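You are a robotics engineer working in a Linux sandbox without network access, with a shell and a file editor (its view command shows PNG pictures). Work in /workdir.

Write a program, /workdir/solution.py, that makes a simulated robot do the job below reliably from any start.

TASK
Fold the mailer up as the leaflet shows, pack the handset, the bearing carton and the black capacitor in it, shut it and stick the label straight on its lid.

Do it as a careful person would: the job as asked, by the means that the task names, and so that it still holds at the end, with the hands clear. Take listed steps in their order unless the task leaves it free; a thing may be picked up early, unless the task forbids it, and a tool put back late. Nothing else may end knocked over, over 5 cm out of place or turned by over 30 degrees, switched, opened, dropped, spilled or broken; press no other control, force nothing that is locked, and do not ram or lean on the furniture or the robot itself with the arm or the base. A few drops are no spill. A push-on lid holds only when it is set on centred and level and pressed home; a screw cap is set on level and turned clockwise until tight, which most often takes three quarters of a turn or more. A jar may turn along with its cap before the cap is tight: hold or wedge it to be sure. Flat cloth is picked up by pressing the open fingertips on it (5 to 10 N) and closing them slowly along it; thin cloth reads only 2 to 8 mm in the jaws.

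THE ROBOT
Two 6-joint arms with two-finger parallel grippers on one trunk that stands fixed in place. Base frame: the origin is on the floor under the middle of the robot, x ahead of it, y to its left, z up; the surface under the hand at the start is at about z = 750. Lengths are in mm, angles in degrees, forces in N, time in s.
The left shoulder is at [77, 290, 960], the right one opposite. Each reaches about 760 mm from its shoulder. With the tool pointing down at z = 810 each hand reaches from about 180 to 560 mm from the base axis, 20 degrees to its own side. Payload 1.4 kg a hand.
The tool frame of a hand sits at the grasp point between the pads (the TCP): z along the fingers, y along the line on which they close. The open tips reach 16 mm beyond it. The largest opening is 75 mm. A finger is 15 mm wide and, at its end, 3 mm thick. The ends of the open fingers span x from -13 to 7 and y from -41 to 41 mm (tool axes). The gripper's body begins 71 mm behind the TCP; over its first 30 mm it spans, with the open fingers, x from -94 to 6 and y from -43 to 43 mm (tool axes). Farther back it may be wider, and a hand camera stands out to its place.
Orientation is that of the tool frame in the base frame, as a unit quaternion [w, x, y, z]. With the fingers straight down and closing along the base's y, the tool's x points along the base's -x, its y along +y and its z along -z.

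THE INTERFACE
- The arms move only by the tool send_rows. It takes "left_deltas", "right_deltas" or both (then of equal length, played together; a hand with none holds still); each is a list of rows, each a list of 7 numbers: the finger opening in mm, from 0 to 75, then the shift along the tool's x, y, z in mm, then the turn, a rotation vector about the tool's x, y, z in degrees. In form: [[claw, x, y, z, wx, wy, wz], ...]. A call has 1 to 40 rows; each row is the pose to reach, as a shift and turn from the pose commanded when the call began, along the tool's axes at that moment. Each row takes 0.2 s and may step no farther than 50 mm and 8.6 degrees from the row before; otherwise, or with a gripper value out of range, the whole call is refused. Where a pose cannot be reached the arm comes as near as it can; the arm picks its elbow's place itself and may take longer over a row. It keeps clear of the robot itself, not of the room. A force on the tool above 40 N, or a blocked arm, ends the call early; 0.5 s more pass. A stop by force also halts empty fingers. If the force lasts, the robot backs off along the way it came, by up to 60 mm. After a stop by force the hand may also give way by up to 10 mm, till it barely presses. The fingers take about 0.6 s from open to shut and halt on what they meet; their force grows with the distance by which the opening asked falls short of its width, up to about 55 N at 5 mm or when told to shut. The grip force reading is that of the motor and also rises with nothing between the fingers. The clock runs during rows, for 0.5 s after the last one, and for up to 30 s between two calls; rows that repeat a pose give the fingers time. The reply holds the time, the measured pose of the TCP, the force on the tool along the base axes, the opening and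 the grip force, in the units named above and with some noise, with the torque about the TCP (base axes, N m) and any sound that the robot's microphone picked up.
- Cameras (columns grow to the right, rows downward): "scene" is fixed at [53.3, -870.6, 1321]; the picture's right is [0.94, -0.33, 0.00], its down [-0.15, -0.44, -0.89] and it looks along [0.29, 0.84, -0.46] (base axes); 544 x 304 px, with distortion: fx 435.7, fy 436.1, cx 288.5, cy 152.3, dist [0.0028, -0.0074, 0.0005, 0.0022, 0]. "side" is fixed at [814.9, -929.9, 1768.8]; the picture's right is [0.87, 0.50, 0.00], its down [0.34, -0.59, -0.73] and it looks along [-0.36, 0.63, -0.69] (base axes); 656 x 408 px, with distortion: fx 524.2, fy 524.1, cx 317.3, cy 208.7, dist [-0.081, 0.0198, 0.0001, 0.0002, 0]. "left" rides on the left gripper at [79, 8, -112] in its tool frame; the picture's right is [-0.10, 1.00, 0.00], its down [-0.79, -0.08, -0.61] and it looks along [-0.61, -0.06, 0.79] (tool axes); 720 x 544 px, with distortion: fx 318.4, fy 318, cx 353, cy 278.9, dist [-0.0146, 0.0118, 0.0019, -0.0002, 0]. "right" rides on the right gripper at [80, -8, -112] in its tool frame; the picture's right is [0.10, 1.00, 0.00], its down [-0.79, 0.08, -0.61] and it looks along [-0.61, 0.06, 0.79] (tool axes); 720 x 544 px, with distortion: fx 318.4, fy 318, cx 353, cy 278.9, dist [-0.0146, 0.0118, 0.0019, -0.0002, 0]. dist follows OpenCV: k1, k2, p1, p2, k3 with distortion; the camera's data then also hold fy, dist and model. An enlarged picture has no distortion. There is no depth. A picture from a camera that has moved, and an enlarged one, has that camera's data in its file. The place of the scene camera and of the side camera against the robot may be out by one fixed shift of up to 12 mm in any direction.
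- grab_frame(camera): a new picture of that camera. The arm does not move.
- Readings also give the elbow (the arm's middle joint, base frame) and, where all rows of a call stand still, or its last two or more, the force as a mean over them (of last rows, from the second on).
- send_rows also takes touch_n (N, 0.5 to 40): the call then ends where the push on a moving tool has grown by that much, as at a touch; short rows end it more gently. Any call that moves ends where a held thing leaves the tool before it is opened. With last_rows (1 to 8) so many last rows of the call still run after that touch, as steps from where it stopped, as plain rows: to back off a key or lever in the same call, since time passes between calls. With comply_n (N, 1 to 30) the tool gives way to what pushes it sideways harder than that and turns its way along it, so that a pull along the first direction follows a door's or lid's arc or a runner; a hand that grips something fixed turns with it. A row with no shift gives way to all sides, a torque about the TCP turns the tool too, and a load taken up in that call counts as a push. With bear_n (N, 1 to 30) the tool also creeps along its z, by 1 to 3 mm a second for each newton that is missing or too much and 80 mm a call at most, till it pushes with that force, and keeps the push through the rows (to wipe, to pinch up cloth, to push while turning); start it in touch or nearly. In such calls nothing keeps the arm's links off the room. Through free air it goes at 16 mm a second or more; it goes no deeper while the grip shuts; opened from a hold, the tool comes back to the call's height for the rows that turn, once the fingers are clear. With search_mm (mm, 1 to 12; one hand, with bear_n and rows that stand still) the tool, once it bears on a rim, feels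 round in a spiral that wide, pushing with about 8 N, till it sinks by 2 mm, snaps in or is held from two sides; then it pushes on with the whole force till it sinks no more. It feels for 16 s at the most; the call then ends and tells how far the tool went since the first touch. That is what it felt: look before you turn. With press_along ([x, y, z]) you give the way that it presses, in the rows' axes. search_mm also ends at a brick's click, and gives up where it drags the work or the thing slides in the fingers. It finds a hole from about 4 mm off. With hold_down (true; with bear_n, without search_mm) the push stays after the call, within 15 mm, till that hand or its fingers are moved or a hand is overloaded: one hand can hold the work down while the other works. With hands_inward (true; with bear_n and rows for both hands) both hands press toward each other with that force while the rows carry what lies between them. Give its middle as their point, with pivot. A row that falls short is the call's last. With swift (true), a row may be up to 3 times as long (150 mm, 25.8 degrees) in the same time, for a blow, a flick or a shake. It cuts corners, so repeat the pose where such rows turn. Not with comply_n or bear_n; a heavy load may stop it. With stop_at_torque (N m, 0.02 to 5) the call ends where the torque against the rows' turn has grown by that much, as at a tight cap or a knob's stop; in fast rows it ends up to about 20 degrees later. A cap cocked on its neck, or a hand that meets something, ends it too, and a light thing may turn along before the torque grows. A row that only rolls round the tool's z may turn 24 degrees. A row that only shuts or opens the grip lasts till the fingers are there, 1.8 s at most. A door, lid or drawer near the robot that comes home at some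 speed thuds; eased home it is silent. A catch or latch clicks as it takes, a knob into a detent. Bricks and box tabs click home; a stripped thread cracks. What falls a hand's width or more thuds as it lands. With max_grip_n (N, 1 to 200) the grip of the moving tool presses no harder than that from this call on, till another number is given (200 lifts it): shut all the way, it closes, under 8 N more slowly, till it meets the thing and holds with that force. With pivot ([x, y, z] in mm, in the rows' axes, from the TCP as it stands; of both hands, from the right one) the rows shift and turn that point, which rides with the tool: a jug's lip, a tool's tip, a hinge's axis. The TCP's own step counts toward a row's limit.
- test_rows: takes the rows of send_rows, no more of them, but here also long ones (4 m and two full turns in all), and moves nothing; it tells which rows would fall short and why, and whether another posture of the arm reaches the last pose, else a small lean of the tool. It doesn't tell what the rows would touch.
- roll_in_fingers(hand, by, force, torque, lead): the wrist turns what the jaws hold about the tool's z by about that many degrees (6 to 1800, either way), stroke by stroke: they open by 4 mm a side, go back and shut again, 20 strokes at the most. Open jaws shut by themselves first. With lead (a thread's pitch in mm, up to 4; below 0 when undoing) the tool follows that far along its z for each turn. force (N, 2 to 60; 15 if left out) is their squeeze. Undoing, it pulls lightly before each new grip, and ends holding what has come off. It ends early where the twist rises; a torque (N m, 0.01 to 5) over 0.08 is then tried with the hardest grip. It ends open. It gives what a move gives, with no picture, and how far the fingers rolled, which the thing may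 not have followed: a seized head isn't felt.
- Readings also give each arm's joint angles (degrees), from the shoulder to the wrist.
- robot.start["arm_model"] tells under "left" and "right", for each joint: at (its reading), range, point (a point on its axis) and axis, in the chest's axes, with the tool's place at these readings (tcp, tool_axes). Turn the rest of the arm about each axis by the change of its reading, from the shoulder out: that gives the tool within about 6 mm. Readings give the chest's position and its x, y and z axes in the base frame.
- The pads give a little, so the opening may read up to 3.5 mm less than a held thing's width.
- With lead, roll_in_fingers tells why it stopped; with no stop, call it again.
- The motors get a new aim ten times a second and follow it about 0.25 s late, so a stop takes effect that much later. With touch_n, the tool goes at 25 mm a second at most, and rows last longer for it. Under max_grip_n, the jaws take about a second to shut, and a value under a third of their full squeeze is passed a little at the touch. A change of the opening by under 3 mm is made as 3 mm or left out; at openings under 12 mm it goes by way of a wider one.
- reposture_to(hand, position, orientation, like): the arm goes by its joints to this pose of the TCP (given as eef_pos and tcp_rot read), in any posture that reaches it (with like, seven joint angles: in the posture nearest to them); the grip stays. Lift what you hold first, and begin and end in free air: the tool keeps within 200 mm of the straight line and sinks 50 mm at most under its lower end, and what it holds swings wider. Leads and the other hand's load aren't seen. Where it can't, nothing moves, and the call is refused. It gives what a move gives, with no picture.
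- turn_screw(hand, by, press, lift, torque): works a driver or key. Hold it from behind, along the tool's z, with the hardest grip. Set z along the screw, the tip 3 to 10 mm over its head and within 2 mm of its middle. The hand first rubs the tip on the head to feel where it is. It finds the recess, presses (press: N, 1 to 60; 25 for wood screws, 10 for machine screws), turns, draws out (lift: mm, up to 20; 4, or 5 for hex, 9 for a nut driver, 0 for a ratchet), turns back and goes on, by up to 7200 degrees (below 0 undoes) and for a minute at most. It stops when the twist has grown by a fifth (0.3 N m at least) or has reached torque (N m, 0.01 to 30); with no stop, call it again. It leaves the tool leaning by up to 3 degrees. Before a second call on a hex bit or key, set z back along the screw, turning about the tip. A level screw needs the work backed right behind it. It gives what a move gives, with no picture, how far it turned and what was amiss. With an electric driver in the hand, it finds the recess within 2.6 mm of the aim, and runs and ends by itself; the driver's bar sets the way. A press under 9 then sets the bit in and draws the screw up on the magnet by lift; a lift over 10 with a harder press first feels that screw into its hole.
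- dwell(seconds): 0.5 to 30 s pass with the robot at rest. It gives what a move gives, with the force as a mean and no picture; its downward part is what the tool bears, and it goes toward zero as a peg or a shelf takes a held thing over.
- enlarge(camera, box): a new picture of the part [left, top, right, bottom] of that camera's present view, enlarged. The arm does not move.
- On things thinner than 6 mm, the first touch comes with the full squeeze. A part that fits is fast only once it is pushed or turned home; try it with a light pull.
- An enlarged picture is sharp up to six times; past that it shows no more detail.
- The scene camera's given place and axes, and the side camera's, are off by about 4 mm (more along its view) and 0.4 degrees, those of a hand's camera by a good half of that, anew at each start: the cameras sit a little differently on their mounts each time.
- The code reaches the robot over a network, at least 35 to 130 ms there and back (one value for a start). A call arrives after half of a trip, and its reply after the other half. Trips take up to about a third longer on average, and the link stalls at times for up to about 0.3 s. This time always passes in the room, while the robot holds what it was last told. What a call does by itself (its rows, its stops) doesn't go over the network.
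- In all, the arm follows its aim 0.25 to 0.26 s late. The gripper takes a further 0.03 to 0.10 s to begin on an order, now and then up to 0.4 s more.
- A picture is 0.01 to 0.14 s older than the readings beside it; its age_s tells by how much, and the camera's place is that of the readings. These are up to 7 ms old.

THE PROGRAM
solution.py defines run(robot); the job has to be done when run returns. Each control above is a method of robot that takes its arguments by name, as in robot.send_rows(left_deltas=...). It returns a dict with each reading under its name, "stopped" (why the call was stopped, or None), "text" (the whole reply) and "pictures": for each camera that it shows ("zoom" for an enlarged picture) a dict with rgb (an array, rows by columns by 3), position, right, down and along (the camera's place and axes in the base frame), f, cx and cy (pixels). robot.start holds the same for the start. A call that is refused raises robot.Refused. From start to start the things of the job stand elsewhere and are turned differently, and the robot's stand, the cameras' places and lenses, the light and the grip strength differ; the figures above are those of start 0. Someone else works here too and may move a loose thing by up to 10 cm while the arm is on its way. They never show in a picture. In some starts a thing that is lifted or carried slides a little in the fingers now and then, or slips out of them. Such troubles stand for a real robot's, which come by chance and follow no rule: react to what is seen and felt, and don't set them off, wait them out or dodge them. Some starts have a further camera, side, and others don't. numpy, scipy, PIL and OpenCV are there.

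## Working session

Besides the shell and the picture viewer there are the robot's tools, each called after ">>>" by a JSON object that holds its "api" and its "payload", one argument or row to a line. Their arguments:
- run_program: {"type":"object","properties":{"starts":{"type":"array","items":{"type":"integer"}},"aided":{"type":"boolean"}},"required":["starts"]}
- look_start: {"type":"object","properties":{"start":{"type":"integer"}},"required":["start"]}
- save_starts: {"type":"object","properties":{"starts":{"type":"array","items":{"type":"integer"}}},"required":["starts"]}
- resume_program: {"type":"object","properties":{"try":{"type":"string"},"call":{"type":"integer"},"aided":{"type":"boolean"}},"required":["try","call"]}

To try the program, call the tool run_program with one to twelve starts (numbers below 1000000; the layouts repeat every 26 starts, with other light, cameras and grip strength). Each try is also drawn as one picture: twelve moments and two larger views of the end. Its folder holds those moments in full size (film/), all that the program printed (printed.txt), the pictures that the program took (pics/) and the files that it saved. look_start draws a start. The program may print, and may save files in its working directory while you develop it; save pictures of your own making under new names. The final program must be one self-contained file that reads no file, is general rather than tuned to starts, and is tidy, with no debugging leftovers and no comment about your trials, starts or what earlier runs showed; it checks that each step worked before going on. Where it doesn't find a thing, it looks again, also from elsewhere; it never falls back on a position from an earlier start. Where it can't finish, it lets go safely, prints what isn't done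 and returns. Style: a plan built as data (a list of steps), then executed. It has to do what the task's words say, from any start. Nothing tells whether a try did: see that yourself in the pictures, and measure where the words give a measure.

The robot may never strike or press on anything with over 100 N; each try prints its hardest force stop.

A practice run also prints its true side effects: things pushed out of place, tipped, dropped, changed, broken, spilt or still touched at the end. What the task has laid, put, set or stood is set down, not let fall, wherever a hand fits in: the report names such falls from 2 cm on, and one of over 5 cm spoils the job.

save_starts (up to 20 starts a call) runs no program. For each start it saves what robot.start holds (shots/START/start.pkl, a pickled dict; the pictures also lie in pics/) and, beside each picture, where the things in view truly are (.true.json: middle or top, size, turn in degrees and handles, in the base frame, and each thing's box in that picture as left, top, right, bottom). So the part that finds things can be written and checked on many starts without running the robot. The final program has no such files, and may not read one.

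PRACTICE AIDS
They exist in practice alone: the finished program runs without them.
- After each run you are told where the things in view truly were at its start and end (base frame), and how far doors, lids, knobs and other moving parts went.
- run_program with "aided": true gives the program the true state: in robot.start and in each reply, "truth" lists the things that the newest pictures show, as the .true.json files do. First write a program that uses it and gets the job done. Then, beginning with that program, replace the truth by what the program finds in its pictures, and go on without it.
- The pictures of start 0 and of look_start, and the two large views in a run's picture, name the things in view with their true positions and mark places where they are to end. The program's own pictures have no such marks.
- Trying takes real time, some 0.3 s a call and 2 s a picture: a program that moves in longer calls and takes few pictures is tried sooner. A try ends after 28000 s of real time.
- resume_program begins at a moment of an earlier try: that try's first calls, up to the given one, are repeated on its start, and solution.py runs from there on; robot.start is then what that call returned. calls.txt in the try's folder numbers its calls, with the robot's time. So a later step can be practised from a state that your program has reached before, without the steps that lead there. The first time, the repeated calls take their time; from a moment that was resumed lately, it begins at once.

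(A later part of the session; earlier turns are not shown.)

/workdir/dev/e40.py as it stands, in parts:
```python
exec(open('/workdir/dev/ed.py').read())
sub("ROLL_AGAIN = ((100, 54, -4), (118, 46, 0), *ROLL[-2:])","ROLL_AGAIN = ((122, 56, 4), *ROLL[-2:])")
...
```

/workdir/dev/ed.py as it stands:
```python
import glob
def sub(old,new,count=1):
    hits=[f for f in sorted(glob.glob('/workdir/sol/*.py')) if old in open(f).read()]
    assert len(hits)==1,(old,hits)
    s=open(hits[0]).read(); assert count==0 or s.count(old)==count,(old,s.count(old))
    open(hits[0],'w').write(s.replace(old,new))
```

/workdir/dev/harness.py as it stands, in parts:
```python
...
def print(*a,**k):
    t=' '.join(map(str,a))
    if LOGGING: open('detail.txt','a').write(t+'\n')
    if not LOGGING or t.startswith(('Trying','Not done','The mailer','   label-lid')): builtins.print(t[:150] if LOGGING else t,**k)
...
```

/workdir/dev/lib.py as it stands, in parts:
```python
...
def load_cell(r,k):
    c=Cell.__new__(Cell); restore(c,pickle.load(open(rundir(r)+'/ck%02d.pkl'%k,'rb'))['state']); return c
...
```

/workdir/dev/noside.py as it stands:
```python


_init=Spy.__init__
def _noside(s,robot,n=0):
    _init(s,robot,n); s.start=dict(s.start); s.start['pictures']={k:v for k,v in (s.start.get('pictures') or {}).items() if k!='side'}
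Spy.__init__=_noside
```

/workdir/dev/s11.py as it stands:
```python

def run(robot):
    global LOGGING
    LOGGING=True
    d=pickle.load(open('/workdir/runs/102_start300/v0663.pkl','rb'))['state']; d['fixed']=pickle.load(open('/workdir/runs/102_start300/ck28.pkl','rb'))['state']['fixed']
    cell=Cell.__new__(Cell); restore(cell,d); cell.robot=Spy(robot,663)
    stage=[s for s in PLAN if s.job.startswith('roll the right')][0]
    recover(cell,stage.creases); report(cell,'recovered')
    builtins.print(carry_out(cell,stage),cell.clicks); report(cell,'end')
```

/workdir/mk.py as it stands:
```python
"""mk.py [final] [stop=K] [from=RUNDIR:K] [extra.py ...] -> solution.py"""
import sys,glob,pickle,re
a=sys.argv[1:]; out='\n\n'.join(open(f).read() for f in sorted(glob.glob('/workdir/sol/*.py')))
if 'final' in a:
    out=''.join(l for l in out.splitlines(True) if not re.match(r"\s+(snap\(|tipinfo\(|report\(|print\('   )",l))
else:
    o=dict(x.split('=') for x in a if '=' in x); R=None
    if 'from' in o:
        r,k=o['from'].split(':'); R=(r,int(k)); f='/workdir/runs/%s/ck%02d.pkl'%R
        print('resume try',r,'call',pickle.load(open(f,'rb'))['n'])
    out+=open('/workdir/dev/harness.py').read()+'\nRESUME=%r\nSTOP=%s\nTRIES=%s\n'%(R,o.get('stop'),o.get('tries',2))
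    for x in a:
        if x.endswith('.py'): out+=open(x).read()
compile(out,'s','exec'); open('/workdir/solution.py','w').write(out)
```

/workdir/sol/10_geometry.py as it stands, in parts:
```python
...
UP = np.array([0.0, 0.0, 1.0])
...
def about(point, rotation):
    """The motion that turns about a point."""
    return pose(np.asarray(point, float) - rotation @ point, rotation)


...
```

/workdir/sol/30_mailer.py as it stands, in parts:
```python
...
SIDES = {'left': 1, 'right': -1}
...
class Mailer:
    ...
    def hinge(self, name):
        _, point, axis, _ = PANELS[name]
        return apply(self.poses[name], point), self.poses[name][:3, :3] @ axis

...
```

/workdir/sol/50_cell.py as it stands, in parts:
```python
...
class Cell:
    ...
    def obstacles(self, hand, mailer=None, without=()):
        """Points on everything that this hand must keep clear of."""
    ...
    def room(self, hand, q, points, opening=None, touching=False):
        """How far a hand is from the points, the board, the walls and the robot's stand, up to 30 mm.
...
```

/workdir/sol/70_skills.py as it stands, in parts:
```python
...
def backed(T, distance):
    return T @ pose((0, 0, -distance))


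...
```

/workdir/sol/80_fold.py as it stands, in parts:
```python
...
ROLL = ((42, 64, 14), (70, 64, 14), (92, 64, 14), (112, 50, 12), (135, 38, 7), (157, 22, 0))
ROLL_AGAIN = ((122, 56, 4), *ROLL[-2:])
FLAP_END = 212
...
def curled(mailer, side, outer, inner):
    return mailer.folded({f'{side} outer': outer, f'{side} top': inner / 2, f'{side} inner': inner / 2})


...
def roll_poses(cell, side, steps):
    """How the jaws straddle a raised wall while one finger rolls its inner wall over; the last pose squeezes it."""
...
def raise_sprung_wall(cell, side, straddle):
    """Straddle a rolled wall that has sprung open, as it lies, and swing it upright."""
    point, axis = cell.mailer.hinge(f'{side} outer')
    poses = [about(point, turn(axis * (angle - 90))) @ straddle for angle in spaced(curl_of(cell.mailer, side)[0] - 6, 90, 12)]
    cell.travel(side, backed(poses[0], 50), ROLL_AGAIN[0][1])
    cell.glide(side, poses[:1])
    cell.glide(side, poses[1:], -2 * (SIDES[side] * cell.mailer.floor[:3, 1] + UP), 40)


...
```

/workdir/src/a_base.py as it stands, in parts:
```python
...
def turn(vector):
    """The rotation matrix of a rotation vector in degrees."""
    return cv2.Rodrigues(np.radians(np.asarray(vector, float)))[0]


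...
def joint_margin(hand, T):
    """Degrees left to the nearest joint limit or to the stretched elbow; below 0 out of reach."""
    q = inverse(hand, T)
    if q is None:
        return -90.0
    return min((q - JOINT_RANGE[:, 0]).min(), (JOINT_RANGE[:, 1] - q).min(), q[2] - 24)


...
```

>>> {"api": "resume_program", "payload": {
  "try": "102_start300",
  "call": 663,
  "aided": true
}}

```text
start 300: the program ran to its end; ended at 990 s after 386 calls; force stops 0; side effects: none; picture: runs/104_start300/film.png
truly, at the start (base frame, mm): mailer middle [437.0, 10.0, 763.0], turned -90.0 degrees; handset middle [478.0, 259.0, 770.0], turned -87.0 degrees; mailer inside top [441.0, 10.0, 764.0], turned -90.0 degrees; bearing carton middle [455.0, 382.0, 770.0], turned 51.0 degrees; black capacitor middle [354.0, 382.0, 771.0], turned 125.0 degrees; label middle [477.0, -310.0, 837.0], turned -90.0 degrees; mailer right front ear middle [352.0, -98.0, 763.0], turned to -0.0 degrees (shut 90.0, open 0.0); mailer front wall middle [350.0, 10.0, 763.0], turned to 0.0 degrees (shut 90.0, open 0.0); mailer left front ear middle [352.0, 118.0, 763.0], turned to -0.0 degrees (shut 90.0, open 0.0); mailer left inner wall middle [437.0, 193.0, 763.0], turned to -0.0 degrees (shut 90.0, open 0.0); mailer left wall top middle [437.0, 160.0, 763.0], turned to -0.0 degrees (shut 90.0, open 0.0); mailer left outer wall middle [437.0, 127.0, 763.0], turned to 0.0 degrees (shut 90.0, open 0.0); mailer right outer wall middle [437.0, -107.0, 763.0], turned to 0.0 degrees (shut 90.0, open 0.0); mailer right wall top middle [437.0, -140.0, 763.0], turned to -0.0 degrees (shut 90.0, open 0.0); mailer right inner wall middle [437.0, -173.0, 763.0], turned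 to -0.0 degrees (shut 90.0, open 0.0); mailer left back ear middle [522.0, 118.0, 763.0], turned to 0.0 degrees (shut 90.0, open 0.0)
truly, at the end (base frame, mm): mailer middle [414.0, 79.0, 763.0], turned -84.0 degrees; handset middle [384.0, 299.0, 770.0], turned -60.0 degrees; mailer inside top [418.0, 79.0, 764.0], turned -84.0 degrees; bearing carton middle [455.0, 382.0, 770.0], turned 51.0 degrees; black capacitor middle [354.0, 382.0, 771.0], turned 125.0 degrees; label middle [477.0, -310.0, 837.0], turned -90.0 degrees; mailer right lid wing middle [478.0, -16.0, 881.0], turned to 4.0 degrees (shut 90.0, open 0.0); mailer right inner wall middle [425.0, -18.0, 829.0], turned to 71.8 degrees (shut 90.0, open 0.0); mailer left wall top middle [405.0, 162.0, 825.0], turned to 87.7 degrees (shut 90.0, open 0.0); mailer left lid wing middle [457.0, 185.0, 881.0], turned to 1.6 degrees (shut 90.0, open 0.0); mailer right wall top middle [428.0, -45.0, 814.0], turned to 31.8 degrees (shut 90.0, open 0.0); mailer tuck flap middle [467.0, 85.0, 963.0], turned to -0.0 degrees (shut 90.0, open 0.0); mailer right front ear middle [392.0, -8.0, 793.0], turned to 88.2 degrees (shut 90.0, open 0.0); mailer left outer wall middle [404.0, 164.0, 794.0], turned to 89.6 degrees (shut 90.0, open 0.0); mailer left inner wall middle [405.0, 159.0, 795.0], turned to 91.7 degrees (shut 90.0, open 0.0); mailer right outer wall middle [426.0, -26.0, 787.0], turned to 51.6 degrees (shut 90.0, open 0.0)
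truly, parts that move: mailer right front ear turns from 90 (shut) to 0 (open) degrees: -0 at the start, -0 to 146.1 on the way, 88.2 at the end; mailer front wall turns from 90 (shut) to 0 (open) degrees: 0 at the start, 0 to 91.2 on the way, 89.5 at the end; mailer left front ear turns from 90 (shut) to 0 (open) degrees: -0 at the start, -0 to 89.5 on the way, 89.5 at the end; mailer left inner wall turns from 90 (shut) to 0 (open) degrees: -0 at the start, -0 to 92 on the way, 91.7 at the end; mailer left wall top turns from 90 (shut) to 0 (open) degrees: -0 at the start, -0 to 87.9 on the way, 87.7 at the end; mailer left outer wall turns from 90 (shut) to 0 (open) degrees: 0 at the start, 0 to 89.6 on the way, 89.6 at the end; mailer right outer wall turns from 90 (shut) to 0 (open) degrees: 0 at the start, 0 to 90.4 on the way, 51.6 at the end; mailer right wall top turns from 90 (shut) to 0 (open) degrees: -0 at the start, -19.1 to 100.2 on the way, 31.8 at the end
Trying to roll the right wall over its ears: the right hand is held up by something
Trying to roll the right wall over its ears: the tabs do not click into the floor
Trying to roll the right wall over its ears: the right hand is held up by something
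Trying to roll the right wall over its ears: the right hand is held up by something
Trying to roll the right wall over its ears: the tabs do not click into the floor
False 2
```

```bash
cd /workdir; sed 's/ M \[.*tilt \([0-9]\))/ tilt \1/; s/LFE.*LI [0-9]*\/[0-9?]*//; s/lid [0-9/?]*//' runs/104_start300/detail.txt | cut -c1-150 | head -30
```

```text
   [685 t654 recovered] tilt 0 front 89/? back 87/?   RFE 88/88 RBE 91/? RO 51/52 RT 9/59 RI 80/33
   [706 t674 rolling] tilt 0 front 91/90 back 87/?   RFE 88/144 RBE 91/91 RO 90/81 RT 61/50 RI 61/59
   [706 ] r tip(m) [  3.2 -69.3  59.2] miss [ -3.6  -3.7 -11.8] F [-3.6 -6.   6.1] w 56.4
   [708 ] r tip(m) [  5.  -71.1  59.1] miss [ -5.1  -2.5 -11.7] F [-2.1 -0.7  7.4] w 56.4
Trying to roll the right wall over its ears: the right hand is held up by something
   [755 t713 rolling] tilt 0 front 91/90 back 87/?   RFE 88/89 RBE 91/95 RO 90/82 RT 61/30 RI 61/91
   [755 ] r tip(m) [ -1.7 -64.8  46. ] miss [ 1.9 -8.   1.4] F [-0.5 -0.7  1. ] w 55.0
   [757 ] r tip(m) [ -0.4 -67.9  45.3] miss [ 0.5 -5.8  2.2] F [0.9 1.8 0.6] w 55.0
   TEXT 759 stopped in row 3 (right hand): the held thing left the tool; the commanded pose is now the measured one 
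   [761 ] r tip(m) [ -0.3 -70.3  40.2] miss [ 0.2  1.4 -1.6] F [-1.9 -0.5  8. ] w 38.4
   TEXT 763 stopped in row 2 (right hand): the held thing left the tool; the commanded pose is now the measured one 
   [770 t724 squeezed] tilt 0 front 91/90 back 87/90   RFE 88/90 RBE 91/? RO 90/90 RT 90/54 RI 90/126
   [770 ] r tip(m) [ -3.  -83.3  23.5] miss [ 3.  -0.2  3.7] F [ 1.   3.2 -1.3] w 5.8
   [773 t730 slid] tilt 0 front 91/90 back 87/90   RFE 88/90 RBE 91/? RO 90/90 RT 90/58 RI 90/122
   [773 ] r tip(m) [ -2.1 -83.6   7.6] miss [1.8 0.3 5.5] F [-1.9 -0.5 10.9] w 6.0
   [782 t738 squeezed] tilt 0 front 91/90 back 87/?   RFE 88/90 RBE 91/? RO 90/90 RT 90/54 RI 90/125
   [782 ] r tip(m) [ -1.3 -83.5  28.4] miss [ 1.3  0.2 -1.3] F [-1.3 -1.4  2.3] w 5.8
   [785 t746 slid] tilt 0 front 91/90 back 87/90   RFE 88/90 RBE 91/? RO 90/90 RT 90/60 RI 90/120
   [785 ] r tip(m) [  1.  -84.5   6.9] miss [-1.3  0.9  6.2] F [-2.5 -1.8 16.6] w 6.0
   [794 t754 squeezed] tilt 0 front 91/90 back 87/90   RFE 88/90 RBE 91/? RO 90/90 RT 90/55 RI 90/125
   [794 ] r tip(m) [ -1.3 -83.4  28.2] miss [ 1.3  0.  -1. ] F [ 0.3 -0.1  3.4] w 5.8
   [797 t760 slid] tilt 0 front 91/90 back 87/90   RFE 88/90 RBE 91/? RO 90/90 RT 90/59 RI 90/121
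   [797 ] r tip(m) [  1.  -83.9   7.8] miss [-1.2  0.4  5.3] F [-0.1  0.2 10.9] w 6.0
   [806 t768 squeezed] tilt 0 front 91/90 back 87/?   RFE 88/90 RBE 91/? RO 90/90 RT 90/55 RI 90/125
   [806 ] r tip(m) [ -0.8 -83.5  28.5] miss [ 0.8  0.1 -1.4] F [-0.6  1.2  3.8] w 5.8
   [809 t776 slid] tilt 0 front 91/90 back 87/90   RFE 88/90 RBE 91/? RO 90/90 RT 90/61 RI 90/119
   [809 ] r tip(m) [  0.5 -85.    4.5] miss [-0.8  1.3  8.6] F [-1.3 -0.4 20.8] w 6.0
Trying to roll the right wall over its ears: the tabs do not click into the floor
   [860 t816 squared] tilt 2 front 91/91 back 95/?   RFE 88/? RBE 91/89 RO 52/51 RT 8/20 RI 106/71 RW 0/3
   [860 ] r tip(m) [  49.4 -100.8  120.4] miss [-8.   0.3  3.1] F [ 4.2 -0.1 -0.4] w 0.0
```

```bash
cd /workdir; cat > dev/e41.py <<'E'
exec(open('/workdir/dev/ed.py').read())
sub("ROLL_AGAIN = ((122, 56, 4), *ROLL[-2:])","ROLL_AGAIN = ((98, 56, 16), *ROLL[-3:])")
sub("poses[1:], -2 * (SIDES[side] * cell.mailer.floor[:3, 1] + UP), 40)","poses[1:], -2 * SIDES[side] * cell.mailer.floor[:3, 1] - UP, 40)")
E
python3 dev/e41.py; python3 - <<'E'
exec(open('dev/lib.py').read())
for r in sorted(glob.glob('runs/102*')):
    out=[]
    for k,side in ((20,'left'),(28,'right')):
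        c=load_cell(r[5:],k); c.mailer=curled(c.mailer,side,51,92); c.refusal=lambda *a:None
        try: st,rolls=roll_poses(c,side,ROLL_AGAIN); roll_poses(c,side,ROLL)
        except Trouble as e: out.append('NO'); continue
        point,axis=c.mailer.hinge(side+' outer'); a=c.arms[side]; P=about(point,turn(axis*-45))@rolls[0]
        pts=c.obstacles(side,without=tuple(side+' '+p for p in('outer','top','inner')))
        out.append(' '.join('m%.0f r%.0f'%(joint_margin(q),c.room(side,q,pts,56)) for q in map(a.readings_for,(backed(P,50),P))))
    print(r[5:],out)
E
python3 mk.py tries=3 dev/noside.py dev/s11.py; cp sol/*.py sol_bak_094/; sync
```

```text
102_start300 ['m15 r30 m23 r19', 'm16 r30 m25 r19']
102_start306 ['m17 r30 m26 r19', 'm17 r30 m22 r19']
102_start309 ['m16 r30 m23 r19', 'm14 r25 m23 r19']
102_start323 ['m17 r30 m23 r19', 'm18 r27 m25 r20']
102_start366 ['m15 r30 m21 r20', 'm20 r30 m30 r20']
102_start368 ['m15 r30 m22 r19', 'm16 r30 m26 r19']
102_start374 ['m17 r30 m25 r19', 'm16 r30 m22 r19']
102_start382 ['m15 r30 m23 r20', 'm14 r25 m23 r19']
102_start383 ['m14 r30 m23 r20', 'm19 r26 m25 r19']
102_start386 ['m16 r30 m23 r19', 'm20 r30 m29 r20']
```

>>> {"api": "resume_program", "payload": {
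  "try": "102_start300",
  "call": 663,
  "aided": true
}}

```text
start 300: the program ran to its end; ended at 700 s after 70 calls; force stops 0; side effects: post box front is still touched; picture: runs/105_start300/film.png
truly, at the start (base frame, mm): mailer middle [437.0, 10.0, 763.0], turned -90.0 degrees; handset middle [478.0, 259.0, 770.0], turned -87.0 degrees; mailer inside top [441.0, 10.0, 764.0], turned -90.0 degrees; bearing carton middle [455.0, 382.0, 770.0], turned 51.0 degrees; black capacitor middle [354.0, 382.0, 771.0], turned 125.0 degrees; label middle [477.0, -310.0, 837.0], turned -90.0 degrees; mailer right front ear middle [352.0, -98.0, 763.0], turned to -0.0 degrees (shut 90.0, open 0.0); mailer front wall middle [350.0, 10.0, 763.0], turned to 0.0 degrees (shut 90.0, open 0.0); mailer left front ear middle [352.0, 118.0, 763.0], turned to -0.0 degrees (shut 90.0, open 0.0); mailer left inner wall middle [437.0, 193.0, 763.0], turned to -0.0 degrees (shut 90.0, open 0.0); mailer left wall top middle [437.0, 160.0, 763.0], turned to -0.0 degrees (shut 90.0, open 0.0); mailer left outer wall middle [437.0, 127.0, 763.0], turned to 0.0 degrees (shut 90.0, open 0.0); mailer right outer wall middle [437.0, -107.0, 763.0], turned to 0.0 degrees (shut 90.0, open 0.0); mailer right wall top middle [437.0, -140.0, 763.0], turned to -0.0 degrees (shut 90.0, open 0.0); mailer right inner wall middle [437.0, -173.0, 763.0], turned to -0.0 degrees (shut 90.0, open 0.0); mailer left back ear middle [522.0, 118.0, 763.0], turned to 0.0 degrees (shut 90.0, open 0.0)
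truly, at the end (base frame, mm): mailer middle [406.0, 77.0, 763.0], turned -89.0 degrees; handset middle [384.0, 299.0, 770.0], turned -60.0 degrees; mailer inside top [410.0, 77.0, 764.0], turned -89.0 degrees; bearing carton middle [455.0, 382.0, 770.0], turned 51.0 degrees; black capacitor middle [354.0, 382.0, 771.0], turned 125.0 degrees; label middle [477.0, -310.0, 837.0], turned -90.0 degrees; mailer front wall middle [350.0, 76.0, 794.0], turned to 89.1 degrees (shut 90.0, open 0.0); mailer left inner wall middle [405.0, 158.0, 795.0], turned to 91.9 degrees (shut 90.0, open 0.0); mailer left wall top middle [405.0, 161.0, 825.0], turned to 87.8 degrees (shut 90.0, open 0.0); mailer left outer wall middle [405.0, 163.0, 794.0], turned to 89.6 degrees (shut 90.0, open 0.0); mailer right lid wing middle [459.0, -23.0, 881.0], turned to -0.7 degrees (shut 90.0, open 0.0); mailer left back ear middle [437.0, 161.0, 793.0], turned to 89.5 degrees (shut 90.0, open 0.0); mailer back wall middle [463.0, 78.0, 794.0], turned to 89.2 degrees (shut 90.0, open 0.0); mailer right wall top middle [408.0, -7.0, 825.0], turned to 88.7 degrees (shut 90.0, open 0.0); mailer lid middle [457.0, 78.0, 880.0], turned to 7.3 degrees (shut 90.0, open 0.0); mailer right inner wall middle [407.0, -5.0, 795.0], turned to 91.6 degrees (shut 90.0, open 0.0)
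truly, parts that move: mailer right front ear turns from 90 (shut) to 0 (open) degrees: -0 at the start, -0 to 89.5 on the way, 89.5 at the end; mailer front wall turns from 90 (shut) to 0 (open) degrees: 0 at the start, 0 to 89.7 on the way, 89.1 at the end; mailer left front ear turns from 90 (shut) to 0 (open) degrees: -0 at the start, -0 to 89.5 on the way, 89.5 at the end; mailer left inner wall turns from 90 (shut) to 0 (open) degrees: -0 at the start, -0 to 92 on the way, 91.9 at the end; mailer left wall top turns from 90 (shut) to 0 (open) degrees: -0 at the start, -0 to 87.9 on the way, 87.8 at the end; mailer left outer wall turns from 90 (shut) to 0 (open) degrees: 0 at the start, 0 to 89.6 on the way, 89.6 at the end; mailer right outer wall turns from 90 (shut) to 0 (open) degrees: 0 at the start, 0 to 89.8 on the way, 89.6 at the end; mailer right wall top turns from 90 (shut) to 0 (open) degrees: -0 at the start, -0 to 100.2 on the way, 88.7 at the end
True 4
```

```bash
cd /workdir; sed 's/ M \[.*tilt \([0-9]\))/ tilt \1/; s/LFE.*LI [0-9]*\/[0-9?]*//; s/lid [0-9/?]*//' runs/105_start300/detail.txt | cut -c1-150 | head -20
```

```text
   [685 t654 recovered] tilt 0 front 89/? back 87/?   RFE 88/88 RBE 91/? RO 50/? RT 25/59 RI 62/33
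   [706 t674 rolling] tilt 0 front 91/90 back 87/?   RFE 88/89 RBE 91/89 RO 90/85 RT 49/67 RI 49/35
   [706 ] r tip(m) [ -4.  -67.1  56.4] miss [ 4.  -2.8  2. ] F [-2.6 -2.8  0.3] w 55.9
   [708 ] r tip(m) [ -5.7 -69.5  54.5] miss [ 5.7 -0.9  4. ] F [0.8 0.5 0.5] w 55.9
   [710 ] r tip(m) [ -5.6 -69.7  42.8] miss [5.6 1.2 8.3] F [-1.5 -2.6  2.2] w 50.2
   [712 ] r tip(m) [ -4.7 -72.2  28.8] miss [4.6 3.3 9.8] F [-1.7 -2.1  1.2] w 38.2
   [719 t684 squeezed] tilt 0 front 91/89 back 87/?   RFE 88/90 RBE 91/? RO 90/90 RT 90/77 RI 90/103
   [719 ] r tip(m) [ -2.3 -87.6  22.9] miss [2.2 4.1 4.3] F [ 1.3  2.4 -0.9] w 6.0
   SOUND 721 heard click, click
   [722 t691 slid] tilt 0 front 91/89 back 87/89   RFE 88/90 RBE 91/? RO 90/90 RT 90/89 RI 90/92
   [722 ] r tip(m) [ -2.8 -88.1  19.1] miss [ 2.8  0.4 -6. ] F [-6.6 -3.5 19.3] w 6.0
   [733 t699 end] tilt 0 front 91/89 back 88/89   RFE 88/? RBE 91/? RO 95/? RT 90/89 RI 88/92
```

```bash
cd /workdir; python3 mk.py final; cp solution.py sol_bak_094/solution.final; python3 mk.py tries=5 dev/noside.py; sync
```

```text
(no output)
```

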